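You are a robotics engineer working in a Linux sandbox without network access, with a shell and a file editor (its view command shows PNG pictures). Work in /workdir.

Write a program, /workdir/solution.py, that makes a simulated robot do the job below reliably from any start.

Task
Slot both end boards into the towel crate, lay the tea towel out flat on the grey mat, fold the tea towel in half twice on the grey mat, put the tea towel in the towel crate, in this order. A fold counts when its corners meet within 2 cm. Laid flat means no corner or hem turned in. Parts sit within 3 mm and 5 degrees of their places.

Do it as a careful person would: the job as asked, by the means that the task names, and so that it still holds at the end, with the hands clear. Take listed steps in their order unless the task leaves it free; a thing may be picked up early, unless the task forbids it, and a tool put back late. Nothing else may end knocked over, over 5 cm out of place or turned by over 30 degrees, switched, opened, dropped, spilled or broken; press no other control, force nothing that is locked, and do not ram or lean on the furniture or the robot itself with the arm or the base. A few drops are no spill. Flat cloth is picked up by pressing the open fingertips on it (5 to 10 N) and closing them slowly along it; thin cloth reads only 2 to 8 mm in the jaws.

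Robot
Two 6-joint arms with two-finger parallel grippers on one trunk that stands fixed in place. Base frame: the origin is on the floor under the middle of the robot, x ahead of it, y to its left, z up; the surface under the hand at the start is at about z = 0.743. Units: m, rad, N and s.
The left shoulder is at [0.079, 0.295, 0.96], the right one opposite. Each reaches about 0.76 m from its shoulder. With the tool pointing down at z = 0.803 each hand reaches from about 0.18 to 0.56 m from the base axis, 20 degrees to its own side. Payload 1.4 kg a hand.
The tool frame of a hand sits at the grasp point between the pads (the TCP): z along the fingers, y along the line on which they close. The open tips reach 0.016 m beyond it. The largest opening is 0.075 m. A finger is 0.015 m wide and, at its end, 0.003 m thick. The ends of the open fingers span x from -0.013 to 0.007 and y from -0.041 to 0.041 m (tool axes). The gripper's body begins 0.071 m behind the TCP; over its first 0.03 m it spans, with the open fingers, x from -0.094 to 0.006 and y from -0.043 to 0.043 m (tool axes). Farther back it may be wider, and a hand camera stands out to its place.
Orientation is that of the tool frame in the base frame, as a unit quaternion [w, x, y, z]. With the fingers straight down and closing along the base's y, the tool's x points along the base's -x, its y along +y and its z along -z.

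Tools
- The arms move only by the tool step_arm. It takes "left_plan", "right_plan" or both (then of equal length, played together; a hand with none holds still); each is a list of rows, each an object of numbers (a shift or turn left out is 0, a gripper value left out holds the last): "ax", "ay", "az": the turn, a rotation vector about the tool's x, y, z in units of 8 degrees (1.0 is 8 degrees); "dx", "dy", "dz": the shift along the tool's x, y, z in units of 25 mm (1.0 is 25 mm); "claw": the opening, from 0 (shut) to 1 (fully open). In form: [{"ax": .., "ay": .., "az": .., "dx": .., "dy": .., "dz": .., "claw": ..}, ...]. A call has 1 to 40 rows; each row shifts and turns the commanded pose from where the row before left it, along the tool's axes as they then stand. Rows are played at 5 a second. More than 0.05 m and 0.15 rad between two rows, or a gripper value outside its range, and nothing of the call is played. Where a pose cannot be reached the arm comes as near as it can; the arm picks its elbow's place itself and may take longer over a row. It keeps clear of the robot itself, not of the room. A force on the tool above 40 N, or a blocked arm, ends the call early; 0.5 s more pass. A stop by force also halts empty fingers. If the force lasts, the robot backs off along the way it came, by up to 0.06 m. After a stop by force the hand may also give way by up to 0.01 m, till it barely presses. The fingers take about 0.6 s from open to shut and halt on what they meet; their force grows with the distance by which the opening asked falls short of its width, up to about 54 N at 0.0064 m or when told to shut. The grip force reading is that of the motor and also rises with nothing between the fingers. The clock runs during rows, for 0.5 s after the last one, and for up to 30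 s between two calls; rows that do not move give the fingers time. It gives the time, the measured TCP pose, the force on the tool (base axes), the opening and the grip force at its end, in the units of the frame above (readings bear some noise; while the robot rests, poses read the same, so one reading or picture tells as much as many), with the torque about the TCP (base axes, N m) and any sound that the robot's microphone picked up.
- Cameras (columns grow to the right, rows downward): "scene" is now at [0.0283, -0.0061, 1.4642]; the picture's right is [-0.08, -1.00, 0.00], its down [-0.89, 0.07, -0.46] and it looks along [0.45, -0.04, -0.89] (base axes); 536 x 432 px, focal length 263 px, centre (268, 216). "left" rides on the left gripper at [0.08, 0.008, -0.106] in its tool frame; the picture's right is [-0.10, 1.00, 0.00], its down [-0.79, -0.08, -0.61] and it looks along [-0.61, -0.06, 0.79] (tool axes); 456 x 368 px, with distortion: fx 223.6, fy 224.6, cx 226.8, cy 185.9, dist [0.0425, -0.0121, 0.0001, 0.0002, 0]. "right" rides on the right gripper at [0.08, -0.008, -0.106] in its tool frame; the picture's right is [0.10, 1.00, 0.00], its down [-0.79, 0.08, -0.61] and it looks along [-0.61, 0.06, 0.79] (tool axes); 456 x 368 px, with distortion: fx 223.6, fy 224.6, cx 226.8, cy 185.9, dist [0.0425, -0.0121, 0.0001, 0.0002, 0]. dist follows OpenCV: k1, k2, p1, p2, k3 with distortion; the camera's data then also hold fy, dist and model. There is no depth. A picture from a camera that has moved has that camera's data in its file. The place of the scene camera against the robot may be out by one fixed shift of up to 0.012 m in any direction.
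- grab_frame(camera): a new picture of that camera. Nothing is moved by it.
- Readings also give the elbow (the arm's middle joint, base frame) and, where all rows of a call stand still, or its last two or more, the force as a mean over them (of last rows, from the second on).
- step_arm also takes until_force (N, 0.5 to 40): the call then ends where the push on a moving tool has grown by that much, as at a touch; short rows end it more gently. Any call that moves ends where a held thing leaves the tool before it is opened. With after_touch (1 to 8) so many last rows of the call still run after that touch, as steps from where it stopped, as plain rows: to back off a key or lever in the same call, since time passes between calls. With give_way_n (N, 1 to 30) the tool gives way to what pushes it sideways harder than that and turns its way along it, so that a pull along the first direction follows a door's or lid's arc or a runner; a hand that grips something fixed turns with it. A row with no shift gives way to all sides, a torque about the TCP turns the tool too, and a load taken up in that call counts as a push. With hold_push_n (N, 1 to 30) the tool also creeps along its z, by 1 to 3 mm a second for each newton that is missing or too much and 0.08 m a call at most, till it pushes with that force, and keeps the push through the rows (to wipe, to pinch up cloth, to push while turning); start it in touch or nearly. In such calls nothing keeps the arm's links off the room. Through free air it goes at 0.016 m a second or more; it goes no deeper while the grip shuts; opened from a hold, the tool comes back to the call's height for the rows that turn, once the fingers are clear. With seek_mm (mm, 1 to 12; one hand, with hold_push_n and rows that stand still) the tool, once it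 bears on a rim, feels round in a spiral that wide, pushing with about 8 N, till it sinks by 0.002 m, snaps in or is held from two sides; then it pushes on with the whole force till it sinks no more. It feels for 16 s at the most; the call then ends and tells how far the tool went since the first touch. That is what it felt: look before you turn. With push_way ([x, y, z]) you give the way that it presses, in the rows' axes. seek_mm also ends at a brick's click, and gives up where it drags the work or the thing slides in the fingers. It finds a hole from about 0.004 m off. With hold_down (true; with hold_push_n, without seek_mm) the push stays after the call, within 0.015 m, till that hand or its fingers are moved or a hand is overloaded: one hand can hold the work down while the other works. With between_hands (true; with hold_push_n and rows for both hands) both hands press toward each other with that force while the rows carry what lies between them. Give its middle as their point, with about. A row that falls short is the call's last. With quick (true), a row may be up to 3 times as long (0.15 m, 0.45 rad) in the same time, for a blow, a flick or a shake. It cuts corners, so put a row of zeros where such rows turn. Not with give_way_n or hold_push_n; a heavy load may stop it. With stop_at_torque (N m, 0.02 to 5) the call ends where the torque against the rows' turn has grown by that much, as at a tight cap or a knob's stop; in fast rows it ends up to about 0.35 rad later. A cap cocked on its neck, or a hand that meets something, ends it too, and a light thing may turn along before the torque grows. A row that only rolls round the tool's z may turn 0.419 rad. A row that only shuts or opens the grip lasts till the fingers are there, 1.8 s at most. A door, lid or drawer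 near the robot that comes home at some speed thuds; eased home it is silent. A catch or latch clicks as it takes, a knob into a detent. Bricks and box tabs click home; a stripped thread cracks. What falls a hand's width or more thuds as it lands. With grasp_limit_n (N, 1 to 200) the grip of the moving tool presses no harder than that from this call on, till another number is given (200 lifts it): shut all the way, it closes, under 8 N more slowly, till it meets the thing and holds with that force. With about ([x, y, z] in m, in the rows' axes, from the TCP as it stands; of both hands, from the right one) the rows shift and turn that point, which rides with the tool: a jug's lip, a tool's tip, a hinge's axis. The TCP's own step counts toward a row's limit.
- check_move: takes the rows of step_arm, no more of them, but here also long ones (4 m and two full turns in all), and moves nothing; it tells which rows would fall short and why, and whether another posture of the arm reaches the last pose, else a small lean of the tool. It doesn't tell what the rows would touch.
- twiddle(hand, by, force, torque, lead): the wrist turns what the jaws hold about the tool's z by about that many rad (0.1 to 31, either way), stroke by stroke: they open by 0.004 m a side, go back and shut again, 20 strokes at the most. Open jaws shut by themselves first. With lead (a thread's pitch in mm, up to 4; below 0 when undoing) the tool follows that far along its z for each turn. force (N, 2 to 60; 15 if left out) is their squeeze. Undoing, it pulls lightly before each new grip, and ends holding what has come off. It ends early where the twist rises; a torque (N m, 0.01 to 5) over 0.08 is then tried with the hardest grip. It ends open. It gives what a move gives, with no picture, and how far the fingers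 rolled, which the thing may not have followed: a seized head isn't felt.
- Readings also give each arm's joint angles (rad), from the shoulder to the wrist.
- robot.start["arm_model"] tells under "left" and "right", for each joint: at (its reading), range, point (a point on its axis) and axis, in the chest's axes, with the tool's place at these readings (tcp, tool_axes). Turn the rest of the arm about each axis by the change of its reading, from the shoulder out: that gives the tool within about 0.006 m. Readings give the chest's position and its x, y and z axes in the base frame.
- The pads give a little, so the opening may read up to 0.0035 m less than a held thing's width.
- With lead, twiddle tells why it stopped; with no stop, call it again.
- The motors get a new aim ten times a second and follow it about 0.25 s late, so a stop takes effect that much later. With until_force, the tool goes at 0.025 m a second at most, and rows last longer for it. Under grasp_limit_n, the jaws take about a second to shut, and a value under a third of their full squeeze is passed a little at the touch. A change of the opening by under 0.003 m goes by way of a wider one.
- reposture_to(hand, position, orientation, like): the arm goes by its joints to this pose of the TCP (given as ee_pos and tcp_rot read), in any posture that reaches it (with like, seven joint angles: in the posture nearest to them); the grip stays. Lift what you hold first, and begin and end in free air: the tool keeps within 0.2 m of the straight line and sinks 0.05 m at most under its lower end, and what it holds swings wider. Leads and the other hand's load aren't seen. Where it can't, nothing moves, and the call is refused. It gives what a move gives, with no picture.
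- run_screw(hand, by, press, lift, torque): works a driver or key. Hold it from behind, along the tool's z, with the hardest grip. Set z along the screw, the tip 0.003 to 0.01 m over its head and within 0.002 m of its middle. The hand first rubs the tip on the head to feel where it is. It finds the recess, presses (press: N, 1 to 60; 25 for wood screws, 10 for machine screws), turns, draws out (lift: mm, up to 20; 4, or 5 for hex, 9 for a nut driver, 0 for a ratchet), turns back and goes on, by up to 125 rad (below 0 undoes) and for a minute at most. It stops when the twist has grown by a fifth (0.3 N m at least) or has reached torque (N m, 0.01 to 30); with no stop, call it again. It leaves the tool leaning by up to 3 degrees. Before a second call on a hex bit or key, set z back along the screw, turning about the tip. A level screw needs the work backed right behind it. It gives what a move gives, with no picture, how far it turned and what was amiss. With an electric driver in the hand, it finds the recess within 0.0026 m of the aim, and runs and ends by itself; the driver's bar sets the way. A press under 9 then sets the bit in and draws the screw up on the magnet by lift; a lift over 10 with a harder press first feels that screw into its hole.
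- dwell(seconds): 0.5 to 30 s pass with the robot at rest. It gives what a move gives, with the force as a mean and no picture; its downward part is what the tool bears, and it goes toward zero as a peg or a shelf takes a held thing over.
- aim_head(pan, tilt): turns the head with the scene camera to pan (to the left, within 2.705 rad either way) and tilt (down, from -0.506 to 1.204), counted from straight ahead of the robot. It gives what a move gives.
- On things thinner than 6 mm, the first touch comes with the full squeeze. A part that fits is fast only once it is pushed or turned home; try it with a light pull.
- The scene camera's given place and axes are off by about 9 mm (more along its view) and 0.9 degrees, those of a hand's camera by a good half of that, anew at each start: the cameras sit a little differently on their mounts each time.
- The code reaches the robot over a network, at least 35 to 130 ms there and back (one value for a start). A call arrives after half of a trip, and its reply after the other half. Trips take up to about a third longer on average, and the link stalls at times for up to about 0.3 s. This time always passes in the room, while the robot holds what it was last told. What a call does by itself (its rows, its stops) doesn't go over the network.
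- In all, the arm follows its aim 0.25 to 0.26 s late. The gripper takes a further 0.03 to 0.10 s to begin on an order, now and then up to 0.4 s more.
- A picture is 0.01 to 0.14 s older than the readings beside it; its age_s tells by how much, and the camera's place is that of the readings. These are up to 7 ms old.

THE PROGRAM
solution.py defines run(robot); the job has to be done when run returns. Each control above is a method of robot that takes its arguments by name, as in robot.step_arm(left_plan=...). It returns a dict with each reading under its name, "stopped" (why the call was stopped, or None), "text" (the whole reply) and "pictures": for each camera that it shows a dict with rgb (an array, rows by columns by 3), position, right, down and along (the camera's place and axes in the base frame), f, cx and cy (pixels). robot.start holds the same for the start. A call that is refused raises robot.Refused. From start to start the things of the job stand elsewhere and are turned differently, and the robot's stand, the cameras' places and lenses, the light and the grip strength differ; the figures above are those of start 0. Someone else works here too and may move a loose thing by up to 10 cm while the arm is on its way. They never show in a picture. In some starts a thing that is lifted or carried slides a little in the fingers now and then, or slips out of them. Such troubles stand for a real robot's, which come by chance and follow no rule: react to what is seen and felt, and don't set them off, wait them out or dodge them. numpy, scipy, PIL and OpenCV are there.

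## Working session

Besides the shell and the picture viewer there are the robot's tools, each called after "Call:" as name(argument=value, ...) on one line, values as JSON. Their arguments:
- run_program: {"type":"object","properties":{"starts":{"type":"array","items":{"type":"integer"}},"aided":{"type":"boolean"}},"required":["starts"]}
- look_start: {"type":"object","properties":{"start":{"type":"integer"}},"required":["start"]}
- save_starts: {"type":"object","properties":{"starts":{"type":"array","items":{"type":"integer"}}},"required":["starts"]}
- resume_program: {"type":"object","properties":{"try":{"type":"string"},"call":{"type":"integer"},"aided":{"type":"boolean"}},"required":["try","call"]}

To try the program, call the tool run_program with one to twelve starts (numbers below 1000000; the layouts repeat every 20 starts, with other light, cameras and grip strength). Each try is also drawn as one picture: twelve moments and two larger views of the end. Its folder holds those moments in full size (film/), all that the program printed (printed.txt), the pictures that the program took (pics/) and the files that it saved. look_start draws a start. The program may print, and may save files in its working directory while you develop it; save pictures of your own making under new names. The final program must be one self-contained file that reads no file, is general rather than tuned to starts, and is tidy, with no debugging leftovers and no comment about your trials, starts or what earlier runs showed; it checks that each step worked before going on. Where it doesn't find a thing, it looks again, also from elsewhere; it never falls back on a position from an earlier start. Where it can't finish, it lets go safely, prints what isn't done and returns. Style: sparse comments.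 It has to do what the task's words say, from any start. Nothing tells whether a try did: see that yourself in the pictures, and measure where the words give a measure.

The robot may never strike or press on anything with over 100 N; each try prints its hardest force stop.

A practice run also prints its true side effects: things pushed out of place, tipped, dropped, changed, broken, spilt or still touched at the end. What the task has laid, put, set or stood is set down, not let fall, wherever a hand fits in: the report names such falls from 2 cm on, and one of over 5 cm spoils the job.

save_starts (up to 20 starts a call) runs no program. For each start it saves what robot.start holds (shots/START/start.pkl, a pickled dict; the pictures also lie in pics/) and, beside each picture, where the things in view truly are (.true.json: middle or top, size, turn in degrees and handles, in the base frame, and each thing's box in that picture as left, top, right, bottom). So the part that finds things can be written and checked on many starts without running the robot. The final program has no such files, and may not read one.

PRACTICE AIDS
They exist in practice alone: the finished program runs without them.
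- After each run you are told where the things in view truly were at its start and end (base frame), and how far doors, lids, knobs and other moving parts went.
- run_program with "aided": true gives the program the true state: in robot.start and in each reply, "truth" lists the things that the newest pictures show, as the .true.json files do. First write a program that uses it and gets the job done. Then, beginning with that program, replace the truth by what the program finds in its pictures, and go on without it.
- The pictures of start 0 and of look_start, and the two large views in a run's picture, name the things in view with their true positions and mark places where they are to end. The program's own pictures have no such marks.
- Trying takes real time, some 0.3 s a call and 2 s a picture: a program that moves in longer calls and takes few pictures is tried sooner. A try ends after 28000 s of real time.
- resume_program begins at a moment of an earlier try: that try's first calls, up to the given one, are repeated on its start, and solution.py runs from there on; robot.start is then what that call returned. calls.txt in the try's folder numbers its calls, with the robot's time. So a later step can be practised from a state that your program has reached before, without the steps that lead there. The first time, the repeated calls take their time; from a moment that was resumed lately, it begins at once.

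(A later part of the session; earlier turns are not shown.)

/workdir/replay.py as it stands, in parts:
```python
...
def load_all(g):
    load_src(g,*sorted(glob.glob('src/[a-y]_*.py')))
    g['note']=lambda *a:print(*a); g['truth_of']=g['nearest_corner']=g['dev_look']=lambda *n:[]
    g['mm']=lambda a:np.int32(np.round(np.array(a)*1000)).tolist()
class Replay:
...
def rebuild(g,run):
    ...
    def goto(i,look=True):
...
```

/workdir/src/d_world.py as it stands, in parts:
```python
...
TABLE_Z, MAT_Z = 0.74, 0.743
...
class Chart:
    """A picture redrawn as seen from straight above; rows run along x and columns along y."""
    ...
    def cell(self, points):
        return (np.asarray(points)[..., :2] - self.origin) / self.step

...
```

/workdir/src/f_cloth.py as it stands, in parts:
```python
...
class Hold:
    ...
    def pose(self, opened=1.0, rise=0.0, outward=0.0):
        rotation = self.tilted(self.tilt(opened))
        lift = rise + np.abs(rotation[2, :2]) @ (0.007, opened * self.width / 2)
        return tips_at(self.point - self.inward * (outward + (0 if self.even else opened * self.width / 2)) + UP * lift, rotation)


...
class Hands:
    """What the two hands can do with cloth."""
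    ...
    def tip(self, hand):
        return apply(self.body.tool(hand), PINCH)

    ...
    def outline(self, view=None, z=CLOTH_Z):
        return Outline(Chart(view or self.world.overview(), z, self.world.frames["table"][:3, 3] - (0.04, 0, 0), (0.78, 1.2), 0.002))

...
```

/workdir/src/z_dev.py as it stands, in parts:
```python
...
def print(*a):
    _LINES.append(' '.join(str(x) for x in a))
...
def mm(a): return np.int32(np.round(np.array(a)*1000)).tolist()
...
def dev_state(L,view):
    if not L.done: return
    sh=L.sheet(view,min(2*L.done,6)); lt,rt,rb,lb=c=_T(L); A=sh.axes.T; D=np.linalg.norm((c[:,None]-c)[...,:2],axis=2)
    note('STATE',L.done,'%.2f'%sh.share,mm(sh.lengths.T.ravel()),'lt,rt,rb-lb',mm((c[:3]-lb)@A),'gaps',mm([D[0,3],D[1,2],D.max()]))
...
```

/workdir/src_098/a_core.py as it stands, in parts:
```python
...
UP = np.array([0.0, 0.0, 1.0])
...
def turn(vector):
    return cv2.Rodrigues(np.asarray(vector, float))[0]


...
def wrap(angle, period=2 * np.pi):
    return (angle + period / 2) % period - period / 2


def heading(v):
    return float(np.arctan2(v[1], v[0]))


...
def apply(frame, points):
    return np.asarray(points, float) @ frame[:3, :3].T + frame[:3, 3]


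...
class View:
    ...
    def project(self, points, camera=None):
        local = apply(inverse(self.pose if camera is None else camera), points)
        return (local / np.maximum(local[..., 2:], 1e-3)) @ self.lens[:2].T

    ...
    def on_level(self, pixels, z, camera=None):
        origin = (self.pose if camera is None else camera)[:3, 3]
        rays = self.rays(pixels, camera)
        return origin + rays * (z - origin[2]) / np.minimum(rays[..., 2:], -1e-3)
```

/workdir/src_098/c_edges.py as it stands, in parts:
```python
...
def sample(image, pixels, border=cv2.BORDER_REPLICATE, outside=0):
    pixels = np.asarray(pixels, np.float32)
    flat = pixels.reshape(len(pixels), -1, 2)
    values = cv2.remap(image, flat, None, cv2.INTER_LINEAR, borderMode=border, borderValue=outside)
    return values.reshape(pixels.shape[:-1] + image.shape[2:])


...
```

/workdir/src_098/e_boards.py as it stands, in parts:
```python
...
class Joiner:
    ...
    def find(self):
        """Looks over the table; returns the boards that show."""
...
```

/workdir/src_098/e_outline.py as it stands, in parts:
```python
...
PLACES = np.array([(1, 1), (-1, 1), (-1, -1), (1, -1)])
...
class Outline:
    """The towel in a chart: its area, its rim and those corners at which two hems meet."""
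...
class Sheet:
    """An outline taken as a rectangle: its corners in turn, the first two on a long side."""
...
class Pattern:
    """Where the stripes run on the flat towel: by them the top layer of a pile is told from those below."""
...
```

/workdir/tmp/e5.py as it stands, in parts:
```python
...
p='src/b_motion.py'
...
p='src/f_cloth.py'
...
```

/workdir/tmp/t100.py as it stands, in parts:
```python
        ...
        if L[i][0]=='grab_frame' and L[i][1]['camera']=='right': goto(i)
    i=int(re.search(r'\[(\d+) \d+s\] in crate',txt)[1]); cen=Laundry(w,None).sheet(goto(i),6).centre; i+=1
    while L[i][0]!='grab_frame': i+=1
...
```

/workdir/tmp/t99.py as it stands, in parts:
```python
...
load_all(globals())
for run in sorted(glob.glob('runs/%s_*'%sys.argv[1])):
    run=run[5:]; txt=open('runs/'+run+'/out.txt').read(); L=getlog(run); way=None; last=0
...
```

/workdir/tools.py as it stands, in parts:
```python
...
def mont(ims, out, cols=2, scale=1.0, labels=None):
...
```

```bash
cd /workdir; for d in runs/099_*; do echo "== ${d: -3}"; grep -E "FLAT|strip|bundle|stroke|UNDO|OPEN|DONE|failed|CRASH" $d/out.txt | sed -E "s/\{'slant.*//; s/, /,/g; s/\(the readings.*//; s/^\[([0-9]+) [0-9]+s\]/\1/; s/err \[[-0-9,]*\] //; s/lt,rt,rb/T/" | awk '/bundle . 1/{ $1="";$2="";$3="";$4=""; printf "%s", $0; next} /stroke/{printf "  STROKE %s %s", $4,$5; next} {printf "\n%s", $0}' | cut -c1-230; echo; done
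```

```text
== 148

89 failed the first board does not find its slots
102 failed the left hand has missed the first board
307 FLAT 1.0 
325 strip true [2,-3] seen [0,0] 0.96 B 165 q 0.9 | true [-1,4] seen [3,3] 0.98 B 164 q 0.5 |
347 bundle 2 0 top [-23,0] 0.96 out [-1,-6] T [[-2,3],[-14,-1],[-26,3]] spread 26 27    top [-23,-4] 0.97 out [0,0] [231,177]  STROKE [359,90] [0,24]
356 bundle 2 0 top [-12,7] 0.97 out [2,-1] T [[4,7],[-9,3],[-14,10]] spread 18 18    top [-5,3] 0.97 out [6,3] [228,176]  STROKE [441,118] [-9,11]
365 bundle 2 0 top [2,-2] 0.97 out [2,-1] T [[4,7],[0,-2],[-3,4]] spread 9 10    top [0,-2] 0.97 out [6,1] [226,172]
389 bundle 3 0 top [-39,-6] 0.91 out [0,0] T [[0,0],[-9,-13],[-32,-4]] spread 32 37    top [-40,-3] 0.90 out [0,0] [225,171]  STROKE [346,-408] [3,40]
398 bundle 3 0 top [-14,5] 0.93 out [0,0] T [[-2,0],[-3,-4],[-10,9]] spread 15 18    top [-4,6] 0.91 out [0,0] [217,171]  STROKE [438,-386] [-5,14]
407 bundle 3 0 top [1,3] 0.89 out [0,0] T [[-2,1],[-2,-4],[-4,5]] spread 9 12    top [-3,2] 0.91 out [0,0] [214,169]
407 DONE 9 12

== 149

223 FLAT 1.0 
239 strip true [3,-1] seen [4,0] 0.98 B 162 q 0.9 | true [-2,-6] seen [0,1] 0.97 B 161 q 0.9 |
260 bundle 2 0 top [6,2] 0.97 out [6,0] T [[-1,3],[0,4],[0,3]] spread 4 5    top [2,-3] 0.97 out [3,1] [222,173]
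283 bundle 3 0 top [-14,5] 0.90 out [0,0] T [[-6,1],[-3,3],[-15,3]] spread 15 16    top [-2,-1] 0.88 out [0,0] [216,162]  STROKE [436,-421] [-5,14]
291 bundle 3 0 top [-9,2] 0.90 out [0,0] T [[-3,1],[9,-2],[-2,0]] spread 12 13    top [-2,-3] 0.89 out [0,0] [224,159]  STROKE [432,-406] [-2,9]
299 bundle 3 0 top [-4,3] 0.91 out [0,0] T [[2,0],[9,-1],[3,0]] spread 9 10    top [-2,-1] 0.90 out [0,0] [223,161]
299 DONE 9 10

== 150

224 FLAT 1.0 
241 strip true [2,-2] seen [1,0] 0.97 B 159 q 0.9 | true [-5,3] seen [-6,4] 0.97 B 161 q 0.5 |
263 bundle 2 0 top [-31,0] 0.94 out [0,-6] T [[-1,2],[-14,2],[-34,5]] spread 34 36    top [-24,-9] 0.95 out [0,-3] [235,175]  STROKE [365,63] [3,26]
271 bundle 2 0 top [-16,8] 0.92 out [5,-1] T [[2,6],[-10,6],[-23,15]] spread 28 30    top [-6,5] 0.93 out [5,0] [228,174]  STROKE [447,87] [-11,15]
279 bundle 2 0 top [-2,6] 0.93 out [5,-3] T [[2,6],[-9,7],[-9,8]] spread 12 18    top [-4,-2] 0.96 out [5,0] [225,173]
303 bundle 3 0 top [-24,5] 0.90 out [0,0] T [[-6,1],[-27,2],[-28,2]] spread 28 30    top [-21,-6] 0.89 out [0,0] [223,160]  STROKE [443,-445] [-5,24]
311 bundle 3 0 top [-12,3] 0.89 out [0,0] T [[7,0],[-9,1],[-7,0]] spread 16 17    top [-7,-10] 0.88 out [0,0] [223,159]  STROKE [442,-424] [-3,12]
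319 bundle 3 0 top [-8,2] 0.89 out [0,0] T [[14,-1],[0,-1],[2,-2]] spread 14 17    top [-1,-3] 0.89 out [0,0] [227,159]
319 DONE 14 17

== 151

206 FLAT 0.98 
222 strip true [3,0] seen [3,0] 0.98 B 159 q 0.9 | true [-2,-3] seen [-1,0] 0.97 B 161 q 0.9 |
244 UNDO
342 FLAT 1.0 
359 strip true [0,-5] seen [0,-3] 0.96 B 163 q 0.9 | true [12,7] seen [2,-2] 0.97 B 163 q 0.7 |
380 bundle 2 0 top [-17,2] 0.97 out [-1,-7] T [[1,5],[-10,7],[-17,7]] spread 19 21    top [-6,-1] 0.97 out [0,-2] [222,172]  STROKE [453,104] [-5,16]
389 bundle 2 0 top [-2,1] 0.97 out [-3,4] T [[2,5],[-2,7],[-2,5]] spread 7 16    top [-1,-2] 0.97 out [1,-3] [220,174]
410 bundle 3 0 top [-34,8] 0.89 out [0,0] T [[0,0],[-18,4],[-36,11]] spread 37 38    top [-17,8] 0.89 out [0,0] [231,172]  STROKE [455,-420] [-9,34]
418 bundle 3 0 top [-1,-3] 0.91 out [0,0] T [[0,1],[-12,-1],[-6,6]] spread 12 22    top [-3,-1] 0.91 out [0,0] [219,166]
418 DONE 12 22

== 152

113 failed the first board does not find its slots
316 FLAT 1.0 
331 strip true [1,-3] seen [3,0] 0.97 B 163 q 0.9 | true [2,2] seen [1,-2] 0.96 B 166 q 0.9 |
353 bundle 2 0 top [3,3] 0.95 out [1,0] T [[-1,3],[3,-18],[0,1]] spread 21 22    top [-3,-2] 0.96 out [1,-6] [222,171]
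374 bundle 3 0 top [-30,7] 0.91 out [0,0] T [[-19,6],[-16,-16],[-31,2]] spread 31 32    top [-16,-7] 0.90 out [0,0] [234,165]  STROKE [450,-422] [-7,30]
382 bundle 3 0 top [-3,0] 0.90 out [0,0] T [[-18,5],[1,-22],[-8,-5]] spread 33 33    top [-1,0] 0.90 out [0,0] [220,171]
382 DONE 33 33

== 153

196 FLAT 1.0 
213 strip true [2,-2] seen [0,1] 0.97 B 161 q 0.9 | true [-4,-1] seen [-1,0] 0.97 B 160 q 1.0 |
234 bundle 2 0 top [7,-11] 0.90 out [0,-5] T [[-2,2],[-20,2],[-41,3]] spread 41 41    top [-28,-6] 0.95 out [0,-2] [235,174]  STROKE [362,61] [0,28]
242 bundle 2 0 top [-22,5] 0.91 out [-1,-5] T [[0,2],[-11,5],[-29,8]] spread 30 31    top [-8,2] 0.97 out [3,0] [224,175]  STROKE [441,85] [-9,21]
250 bundle 2 0 top [-3,3] 0.97 out [1,-4] T [[0,2],[-2,1],[-7,2]] spread 7 9    top [-3,-7] 0.96 out [2,-6] [220,169]
274 bundle 3 0 top [-23,3] 0.90 out [0,0] T [[-2,0],[-18,2],[-26,1]] spread 26 26    top [-13,-1] 0.89 out [0,0] [230,159]  STROKE [446,-428] [-2,23]
282 bundle 3 0 top [-4,1] 0.90 out [0,0] T [[0,0],[-2,2],[-6,0]] spread 6 7    top [-3,-3] 0.89 out [0,0] [218,160]
282 DONE 6 7

== 154

185 FLAT 1.0 
201 strip true [-3,-3] seen [0,-2] 0.96 B 164 q 0.8 | true [2,-1] seen [2,-2] 0.97 B 164 q 0.8 |
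222 bundle 2 0 top [-8,5] 0.97 out [-8,5] T [[3,3],[-7,9],[-7,8]] spread 11 17    top [-4,3] 0.96 out [1,0] [222,176]
244 bundle 3 0 top [-37,7] 0.88 out [0,0] T [[0,1],[-18,1],[-37,12]] spread 39 40    top [-21,7] 0.90 out [0,0] [232,169]  STROKE [427,-439] [-9,36]
251 bundle 3 0 top [-4,1] 0.91 out [0,0] T [[0,1],[-2,-2],[-5,1]] spread 5 11    top [-6,-6] 0.90 out [0,0] [218,164]
251 DONE 5 11

== 155

210 FLAT 1.0 
227 strip true [0,-3] seen [2,-2] 0.97 B 161 q 0.9 | true [3,1] seen [1,1] 0.96 B 162 q 0.7 |
249 bundle 2 0 top [-5,-4] 0.96 out [1,-6] T [[1,3],[-5,-4],[-6,-3]] spread 10 12    top [-3,-7] 0.96 out [0,-2] [222,171]
270 bundle 3 0 top [-32,5] 0.91 out [0,0] T [[-1,1],[-16,-7],[-33,6]] spread 33 34    top [-23,6] 0.89 out [0,0] [236,168]  STROKE [461,-412] [-3,32]
278 bundle 3 0 top [-13,14] 0.92 out [0,0] T [[0,1],[7,-8],[-7,6]] spread 20 20    top [-2,3] 0.91 out [0,0] [226,168]  STROKE [465,-386] [-14,13]
287 bundle 3 0 top [0,-1] 0.92 out [0,0] T [[0,1],[6,-8],[6,-5]] spread 11 12    top [-2,-2] 0.91 out [0,0] [222,168]
287 DONE 11 12

== 156

185 FLAT 1.0 
202 strip true [-2,-5] seen [1,-4] 0.96 B 164 q 0.9 | true [2,4] seen [2,0] 0.96 B 164 q 0.9 |
224 bundle 2 0 top [-17,-4] 0.96 out [-2,-12] T [[2,5],[-4,-2],[-16,3]] spread 18 20    top [-14,-3] 0.97 out [2,0] [228,172]  STROKE [343,85] [0,14]
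232 bundle 2 0 top [-13,0] 0.96 out [1,-9] T [[2,5],[-3,-1],[-12,7]] spread 14 17    top [-7,1] 0.96 out [2,0] [225,172]  STROKE [423,102] [-3,13]
240 bundle 2 0 top [-3,-3] 0.97 out [-1,-6] T [[2,5],[-1,0],[-5,5]] spread 7 18    top [-9,-2] 0.96 out [2,0] [223,173]
262 bundle 3 0 top [-29,2] 0.92 out [0,0] T [[-1,2],[-12,-4],[-29,6]] spread 29 30    top [-21,-1] 0.89 out [0,0] [228,165]  STROKE [430,-430] [0,29]
270 bundle 3 0 top [0,-2] 0.91 out [0,0] T [[-2,1],[-2,-6],[-6,0]] spread 7 16    top [-9,-6] 0.90 out [0,0] [217,166]  STROKE [348,-408] [7,9]
278 bundle 3 0 top [0,-2] 0.91 out [0,0] T [[-1,2],[-2,-5],[-6,2]] spread 8 15    top [-5,-3] 0.89 out [0,0] [218,166]
278 DONE 8 15

== 157

219 FLAT 1.0 
236 strip true [-4,-6] seen [-1,3] 0.97 B 159 q 0.6 | true [0,-2] seen [2,-2] 0.95 B 162 q 0.9 |
258 bundle 2 0 top [20,-10] 0.86 out [17,-12] T [[4,5],[13,4],[26,2]] spread 26 26    top [27,-7] 0.96 out [28,-4] [236,172]  STROKE [355,128] [13,-24]
266 bundle 2 0 top [23,-37] 0.95 out [18,-14] T [[4,5],[14,4],[27,0]] spread 27 27    top [18,29] 0.95 out [25,13] [233,173]  STROKE [392,127] [-25,-24]
274 bundle 2 0 top [19,-40] 0.88 out [14,-21] T [[4,4],[20,-5],[25,-30]] spread 41 41    top [2,31] 0.87 out [20,7] [233,175]  STROKE [399,115] [-30,-10]
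282 bundle 2 0 top [-10,-20] 0.86 out [19,-40] T [[6,2],[25,-29],[31,-61]] spread 69 69    top [5,-41] 0.79 out [7,-32] [230,191]
283 UNDO
338 FLAT 1.0 
355 strip true [-2,-5] seen [1,0] 0.98 B 165 q 0.9 | true [-1,-1] seen [4,3] 0.95 B 166 q 0.7 |
377 bundle 2 0 top [17,-20] 0.94 out [41,-27] T [[4,4],[47,-14],[-14,-20]] spread 61 69    top [-3,-16] 0.95 out [29,15] [242,174]  STROKE [355,95] [15,7]
385 bundle 2 0 top [18,-44] 0.92 out [44,-34] T [[4,4],[46,-16],[-10,-11]] spread 57 66    top [-3,-5] 0.93 out [31,14] [242,174]  STROKE [401,120] [47,-6]
393 bundle 2 0 top [36,-29] 0.91 out [36,-19] T [[4,5],[40,-3],[-42,31]] spread 89 92    top [3,14] 0.84 out [32,41] [246,201]  STROKE [380,104] [-13,-6]
400 bundle 2 0 top [34,-31] 0.91 out [33,-18] T [[4,5],[40,-5],[-41,26]] spread 86 90    top [4,1] 0.72 out [33,40] [246,194]
401 UNDO
479 FLAT 1.0 
496 strip true [-1,-4] seen [1,0] 0.97 B 163 q 0.9 | true [14,10] seen [2,-4] 0.96 B 165 q 0.8 |
518 bundle 2 0 top [28,-10] 0.92 out [22,-15] T [[2,5],[26,0],[27,-9]] spread 28 28    top [26,-6] 0.97 out [27,5] [235,174]  STROKE [353,123] [11,-24]
526 bundle 2 0 top [28,-11] 0.88 out [24,-20] T [[2,5],[25,-2],[27,-14]] spread 31 31    top [15,1] 0.96 out [16,7] [232,174]  STROKE [363,114] [2,-14]
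534 bundle 2 0 top [26,-14] 0.83 out [24,-24] T [[2,5],[24,-6],[26,-19]] spread 34 34    top [5,-2] 0.95 out [7,3] [230,172]  STROKE [424,136] [20,-21]
542 bundle 2 0 top [5,3] 0.89 out [14,-17] T [[0,6],[16,0],[6,-1]] spread 18 19    top [7,9] 0.95 out [12,20] [225,176]  STROKE [371,106] [-7,-8]
549 bundle 2 0 top [14,-4] 0.90 out [18,-20] T [[0,5],[17,-2],[12,-8]] spread 19 20    top [3,5] 0.96 out [5,4] [227,173]
550 UNDO

== 158

195 FLAT 1.0 
212 strip true [4,-2] seen [0,2] 0.98 B 161 q 0.8 | true [-2,-2] seen [-1,0] 0.98 B 163 q 0.8 |
234 bundle 2 0 top [-17,-9] 0.82 out [-2,-6] T [[-4,2],[-18,7],[-76,-14]] spread 77 84    top [-17,-6] 0.96 out [0,-4] [228,179]  STROKE [370,100] [2,18]
242 bundle 2 0 top [-50,8] 0.90 out [-3,-4] T [[-3,3],[-10,11],[-69,-11]] spread 70 77    top [-2,1] 0.95 out [0,-6] [223,176]  STROKE [458,85] [-17,47]
250 bundle 2 0 top [35,-3] 0.97 out [33,-6] T [[-2,3],[-1,9],[-5,7]] spread 9 14    top [18,-14] 0.94 out [17,-15] [224,176]  STROKE [358,138] [19,-12]
258 bundle 2 0 top [26,5] 0.97 out [33,-6] T [[-2,3],[-1,9],[-14,14]] spread 20 21    top [12,-1] 0.86 out [13,-21] [222,182]  STROKE [445,155] [4,-26]
265 bundle 2 0 top [8,-26] 0.92 out [34,-16] T [[-2,3],[-17,13],[-39,18]] spread 42 43    top [9,4] 0.84 out [13,-21] [222,188]
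266 UNDO
412 FLAT 0.99 
429 strip true [-2,-5] seen [0,-2] 0.97 B 166 q 0.9 | true [3,-1] seen [4,2] 0.98 B 165 q 0.9 |
452 UNDO
535 FLAT 1.0 

== 159

81 failed the first board has slipped out of the hand
91 failed the first board has slipped out of the hand
155 failed the first board does not find its slots
207 failed the first board does not find its slots
365 FLAT 1.0 
379 OPEN STRIP
414 FLAT 0.99 
430 strip true [1,-5] seen [-1,1] 0.98 B 161 q 0.9 | true [-1,-8] seen [0,0] 0.97 B 153 q 0.9 |
452 bundle 2 0 top [-12,-2] 0.97 out [-2,-5] T [[-1,5],[-9,6],[-10,0]] spread 11 12    top [-8,-5] 0.94 out [0,0] [225,173]
475 bundle 3 0 top [-30,2] 0.91 out [0,0] T [[-3,0],[-17,3],[-28,-2]] spread 28 29    top [-19,-2] 0.88 out [0,0] [229,161]  STROKE [443,-424] [-1,30]
484 bundle 3 0 top [-1,-3] 0.90 out [0,0] T [[2,1],[3,1],[1,-4]] spread 5 7    top [-1,-9] 0.87 out [0,0] [220,158]
484 DONE 5 7
```

```bash
cd /workdir; cat > tmp/looks6.py <<'EOF'
# usage: looks6.py cols scale batch start:i,j ...  rectified bundle with true corners
from replay import *
import re
load_all(globals()); note=lambda *a:None
ims=[];lab=[]
for a in sys.argv[4:]:
    run,ii=a.split(':'); run=sys.argv[3]+'_start'+run; L,b,w,goto=rebuild(globals(),run); txt=open('runs/'+run+'/out.txt').read()
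    def T(i):
        m=w.frames['mat']; h=heading(m[:3,0]); F=m@pose([0,0,0],turn(UP*(wrap(h,np.pi/2)-h)))@pose([-.445,.07,-.74])
        for n,kw,o in L[:i+1][::-1]:
            for t in o.get('truth',[]):
                if t['name']=='tea towel': return apply(F,t['own_corners'])
    for i in map(int,ii.split(',')):
        while L[i][0]!='grab_frame': i-=1
        f=max([int(m[1]) for m in re.finditer(r'\[(\d+) \d+s\] FLAT',txt) if int(m[1])<i])
        sh=Sheet(Hands(w).outline(goto(f))); idx=[int((T(f)@(p@sh.axes)).argmax()) for p in PLACES]
        v=goto(i); z=.755 if L[i][1]['camera']!='scene' else .751
        v.smooth=np.float32(v.rgb)*np.float32(np.exp(w.gains[L[i][1]['camera']][-1]))
        ch=Chart(v,z,Hands(w).outline(v,z).points.mean(0),(.22,.28),.00055)
        im=np.uint8(ch.rgb.clip(0,255)).copy()
        for c,col in zip(T(i)[idx],((0,160,0),(0,0,255),(0,0,0),(255,0,255))):
            q=ch.cell(v.on_level(v.project(c[None]),z)[0]); cv2.circle(im,(int(q[1]),int(q[0])),3,col,-1)
        ims.append(im[::-1,::-1].copy()); lab.append(run.split('start')[1]+':'+str(i))
mont(ims,'tmp/v.png',int(sys.argv[1]),float(sys.argv[2]),lab)
EOF
./py tmp/looks6.py 3 0.9 099 152:353,374,382 148:407 151:418 155:270
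```

```text
(no output)
```

View /workdir/tmp/v.png

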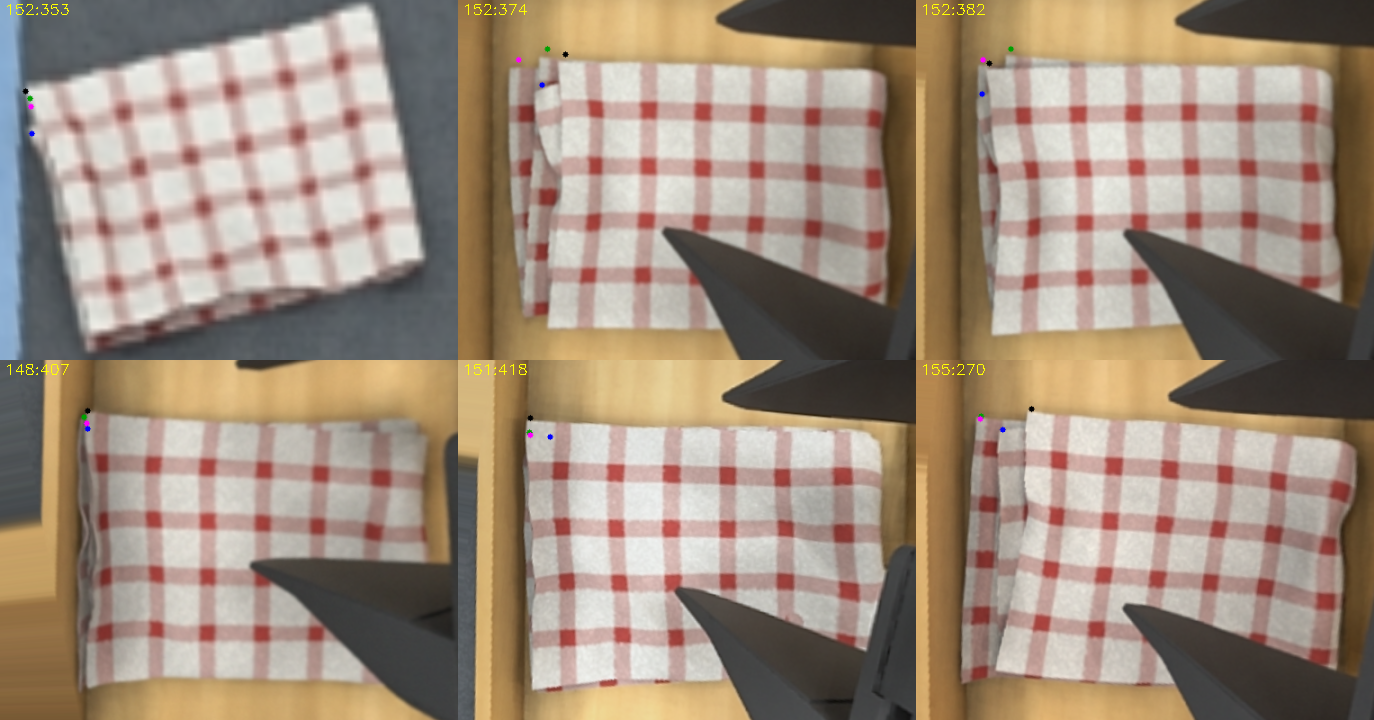

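```bash
cd /workdir; cat > tmp/t101.py <<'EOF'
from replay import *
import re
load_all(globals()); note=lambda *a:None
for run in sorted(glob.glob('runs/%s_*'%sys.argv[1])):
    run=run[5:]; L,b,w,goto=rebuild(globals(),run); txt=open('runs/'+run+'/out.txt').read()
    def T(i):
        for t in L[i][2].get('truth',[]):
            if t['name']=='tea towel': return np.array(t['own_corners']),np.array(t.get('centre',t.get('middle')))
    for m in re.finditer(r'\[(\d+) \d+s\] in crate',txt):
        z=int(m[1]); f=max([int(m[1]) for m in re.finditer(r'\[(\d+) \d+s\] FLAT',txt) if int(m[1])<z]); a=max([int(m[1]) for m in re.finditer(r'\[(\d+) \d+s\] bundle',txt) if int(m[1])<z])
        sh=Sheet(Hands(w).outline(goto(f))); idx=[int((T(f)[0]@(p@sh.axes)).argmax()) for p in PLACES]
        print(run[-3:],end=' '); last=None
        for i in range(a,z+1):
            if T(i) is None: continue
            c=T(i)[0][idx]; s='%d:%s@%d'%(i,mm(c[:3,1]-c[3,1]),mm(c[3,1]))
            if last is None or np.abs(c-last).max()>.002: print(s.replace(' ',''),end=' ')
            last=c
        print(re.findall(r'gather \[0.0, 0.02, 0.008\] behind \S+ \S+ (\S+)',txt[:m.start()])[-1])
EOF
./py tmp/t101.py 099; ./py tmp/t101.py 098;  grep gather runs/099_start154/out.txt | tail -7; grep gather runs/099_start149/out.txt | tail -7
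```

```text
148 365:[5,0,-2]@170 378:[6,1,-6]@174 381:[2,-20,-43]@-1 383:[-1,-7,-27]@-346 384:[0,-10,-33]@-346 0.008
149 260:[0,1,1]@170 269:[-1,1,-2]@170 275:[-2,0,-8]@-38 277:[-5,-1,-12]@-355 278:[-6,-4,-16]@-357 0.003
150 279:[3,-8,-8]@167 290:[3,-10,-11]@167 292:[5,-7,-9]@167 295:[-2,-19,-22]@-40 297:[-6,-27,-29]@-358 298:[-7,-28,-28]@-362 0.0065
151 389:[3,0,-1]@166 396:[3,0,-1]@166 397:[3,-1,-5]@166 399:[3,0,-4]@167 402:[0,-17,-33]@-26 404:[0,-15,-31]@-348 405:[0,-18,-35]@-348 0.0031
152 353:[0,-1,0]@168 360:[0,-2,-6]@168 361:[1,-3,-8]@168 362:[1,-3,-11]@168 363:[0,-3,-11]@174 366:[-6,-5,-19]@-39 368:[-19,-16,-31]@-358 369:[-19,-16,-32]@-359 370:[-19,-16,-31]@-359 0.0043
153 250:[0,-2,-6]@172 262:[0,-3,-10]@172 263:[2,-1,-8]@184 266:[1,-11,-19]@-28 268:[-2,-16,-24]@-348 269:[-3,-18,-27]@-348 0.0032
154 222:[3,-5,-5]@167 230:[3,-8,-10]@167 232:[3,-7,-11]@168 233:[3,-7,-12]@170 236:[2,-15,-26]@-36 238:[1,-18,-36]@-357 0.0033
155 249:[2,-6,-7]@166 256:[2,-6,-10]@166 257:[2,-6,-11]@166 262:[0,-10,-26]@-35 264:[1,-13,-29]@-351 265:[0,-14,-32]@-355 0.0059
156 240:[3,-1,-4]@166 248:[3,-1,-6]@166 249:[3,-2,-11]@166 250:[3,-1,-10]@167 251:[2,-1,-9]@170 254:[1,-6,-20]@-37 256:[-1,-11,-27]@-357 257:[-1,-12,-29]@-358 0.0038
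159 452:[0,-7,-10]@164 461:[0,-7,-12]@164 464:[1,-6,-15]@166 467:[-2,-15,-23]@-45 469:[-3,-17,-28]@-361 470:[-3,-17,-29]@-363 0.0046
137 307:[21,15,15]@147 323:[16,8,9]@-58 325:[-2,-7,-6]@-364 326:[-4,-11,-9]@-365 0.0065
139 293:[-5,4,-5]@166 309:[-7,0,-6]@-54 311:[-6,-1,-2]@-376 312:[-7,-3,-4]@-377 0.0077
140 354:[3,-1,-5]@170 365:[3,-2,-6]@170 366:[3,-2,-11]@170 367:[3,-3,-13]@170 370:[0,-17,-30]@-21 372:[-1,-14,-27]@-348 373:[-1,-17,-30]@-348 0.003
141 250:[4,6,-6]@164 265:[2,3,-14]@-28 267:[-1,-3,-22]@-353 0.0073
142 256:[3,7,5]@159 270:[2,8,7]@-54 272:[1,8,4]@-382 273:[1,6,2]@-383 0.0063
143 289:[9,12,-1]@160 303:[5,2,-13]@-41 305:[4,-1,-15]@-364 306:[2,-3,-18]@-364 307:[3,-2,-17]@-364 0.0034
144 250:[0,5,-6]@168 258:[0,5,-10]@168 259:[0,5,-11]@168 264:[-2,-12,-38]@-5 266:[-1,-4,-26]@-348 267:[-1,-4,-29]@-348 0.008
146 341:[3,2,-5]@159 351:[3,2,-8]@159 353:[4,3,-9]@160 356:[0,-3,-18]@-32 358:[0,-6,-23]@-356 359:[-1,-8,-24]@-359 0.003
[227 435s] gather [1.0, -0.016, -0.003] behind 1 744 0.0638 [-0.5, 0.4, 5.8]
[228 435s] gather [1.0, -0.016, 0.001] behind -1 744 0.0638 [0.2, -0.8, 3.5]
[229 436s] gather [1.0, -0.016, 0.005] behind -1 744 0.0638 [-1.2, -2.8, 3.9]
[230 438s] gather [0.765, -0.016, 0.005] behind -1 744 0.0487 [1.1, -0.6, 4.8]
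[231 440s] gather [0.532, -0.016, 0.004] behind 1 744 0.0342 [1.0, -1.5, 4.8]
[232 441s] gather [0.3, -0.016, 0.005] behind 0 744 0.0191 [1.2, 0.2, 4.7]
[233 444s] gather [0.0, 0.02, 0.008] behind -5 759 0.0033 [1.2, 0.8, -0.6]
[266 482s] gather [1.0, -0.017, 0.001] behind 0 746 0.0636 [-2.3, -3.2, 5.3]
[267 483s] gather [1.0, -0.017, 0.005] behind -1 745 0.0636 [-1.2, -3.4, 4.5]
[268 483s] gather [1.0, -0.017, 0.009] behind -1 745 0.0636 [-1.6, -4.4, 5.7]
[269 485s] gather [0.765, -0.017, 0.009] behind 2 745 0.0484 [-1.8, -4.0, 5.2]
[270 486s] gather [0.532, -0.017, 0.01] behind -3 745 0.0335 [1.4, -1.0, 6.0]
[271 488s] gather [0.3, -0.017, 0.008] behind -1 746 0.022 [8.7, 1.1, 6.0]
[272 490s] gather [0.0, 0.02, 0.008] behind -4 755 0.003 [-0.5, 0.5, -0.1]
```

```bash
cd /workdir; cat > tmp/t102.py <<'EOF'
from replay import *
import re
load_all(globals()); note=lambda *a:None
ims=[];lab=[]
for run in sorted(glob.glob('runs/09[1389]_*')):
    run=run[5:]; txt=open('runs/'+run+'/out.txt').read()
    if 'in crate' not in txt: continue
    L,b,w,goto=rebuild(globals(),run)
    def T(i):
        m=w.frames['mat']; h=heading(m[:3,0]); F=m@pose([0,0,0],turn(UP*(wrap(h,np.pi/2)-h)))@pose([-.445,.07,-.74])
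        for n,kw,o in L[:i+1][::-1]:
            for t in o.get('truth',[]):
                if t['name']=='tea towel': return apply(F,t['own_corners'])
    for i in range(8,30):
        if L[i][0]=='grab_frame' and L[i][1]['camera']=='right': goto(i)
    for m in re.finditer(r'\[(\d+) \d+s\] in crate',txt):
        z=int(m[1]); f=max([int(m[1]) for m in re.finditer(r'\[(\d+) \d+s\] FLAT',txt) if int(m[1])<z])
        sh=Sheet(Hands(w).outline(goto(f))); idx=[int((T(f)@(p@sh.axes)).argmax()) for p in PLACES]; P=Pattern(sh)
        cen=Hands(w).outline(goto(z),.755).points.mean(0); i=z+1
        while i<len(L) and L[i][0]!='grab_frame': i+=1
        if i>=len(L) or L[i][1]['camera']!='right': continue
        v=goto(i); v.smooth=np.float32(v.rgb)*np.float32(np.exp(w.gains['right'][-1]))
        sh=Sheet(Outline(Chart(v,MAT_Z+.012,cen,.36,.001))); top,sc=P.find(sh,PLACES[0],PLACES[2],-1); c=T(i)[idx]; A=sh.axes
        g=np.stack(np.meshgrid(np.arange(.045,-.02,-.0005),np.arange(.02,-.17,-.0005)),-1)
        im=np.uint8(sample(v.smooth,v.project(top+g@A)).clip(0,255)).copy()
        ims.append(im); lab.append(run[-3:]+str(mm((c[1]-c[2])@A.T)).replace(' ',''))
mont(ims,'tmp/v.png',12,0.9,lab)
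EOF
./py tmp/t102.py
```

```text
(no output)
```

View /workdir/tmp/v.png

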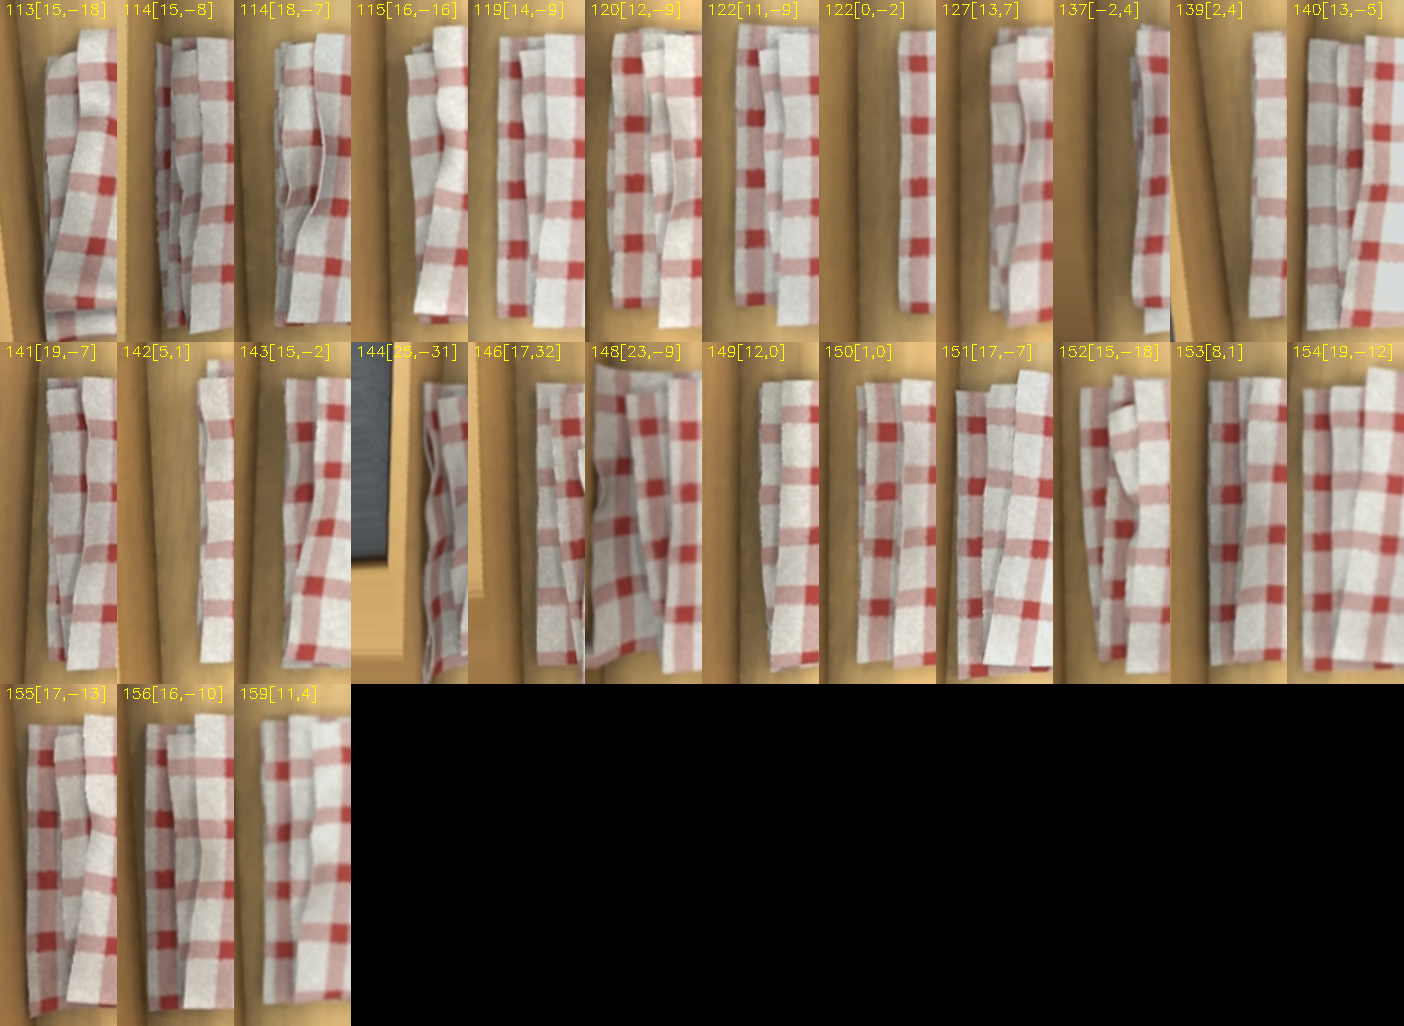

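```bash
cd /workdir; cat > tmp/t103.py <<'EOF'
from replay import *
import re
load_all(globals()); note=lambda *a:None
for run in sorted(glob.glob('runs/09[89]_*')):
    run=run[5:]; L,b,w,goto=rebuild(globals(),run); txt=open('runs/'+run+'/out.txt').read()
    for m in re.finditer(r'\[(\d+) \d+s\] in crate',txt):
        z=int(m[1]); i=z-1
        while L[i][0]!='grab_frame': i-=1
        v=goto(i); H=Hands(w); o=H.outline(v,MAT_Z+.006); cr=w.frames['crate']; way=-cr[:3,1]*np.sign(cr[1,1])
        c=np.array([t for t in L[z][2]['truth'] if t['name']=='tea towel'][0]['own_corners'])
        print(run,'trail',mm(((H.tip('right')-o.points)@way).max()),'tip',mm((H.tip('right')-cr[:3,3])@way),'final',mm(c[:,1].max()+.347),mm(c[:,2].max()-.748),end=' ')
        goto(i+1); print('tip end',mm((H.tip('right')-cr[:3,3])@way),end=' '); goto(i+2); print(mm((H.tip('right')-cr[:3,3])@way),mm(H.tip('right')[2]))
EOF
./py tmp/t103.py
```

```text
098_start137 trail 167 tip -256 final -18 13 tip end 52 75 758
098_start139 trail 169 tip -255 final -30 11 tip end 50 73 763
098_start140 trail 190 tip -257 final -1 16 tip end 50 73 761
098_start141 trail 184 tip -252 final -6 15 tip end 54 76 765
098_start142 trail 163 tip -256 final -29 18 tip end 49 73 765
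098_start143 trail 175 tip -255 final -14 18 tip end 50 73 765
098_start144 trail 204 tip -256 final -1 38 tip end 51 74 766
098_start146 trail 179 tip -255 final -12 10 tip end 54 75 768
099_start148 trail 215 tip -249 final 1 29 tip end 56 75 765
099_start149 trail 180 tip -248 final -10 6 tip end 57 79 763
099_start150 trail 176 tip -249 final -15 11 tip end 57 77 761
099_start151 trail 191 tip -249 final -1 11 tip end 56 77 762
099_start152 trail 173 tip -252 final -12 9 tip end 56 79 764
099_start153 trail 187 tip -253 final -1 10 tip end 51 73 759
099_start154 trail 180 tip -250 final -9 12 tip end 57 78 767
099_start155 trail 188 tip -250 final -8 8 tip end 57 79 766
099_start156 trail 180 tip -255 final -11 12 tip end 52 74 760
099_start159 trail 175 tip -249 final -16 8 tip end 55 78 761
```

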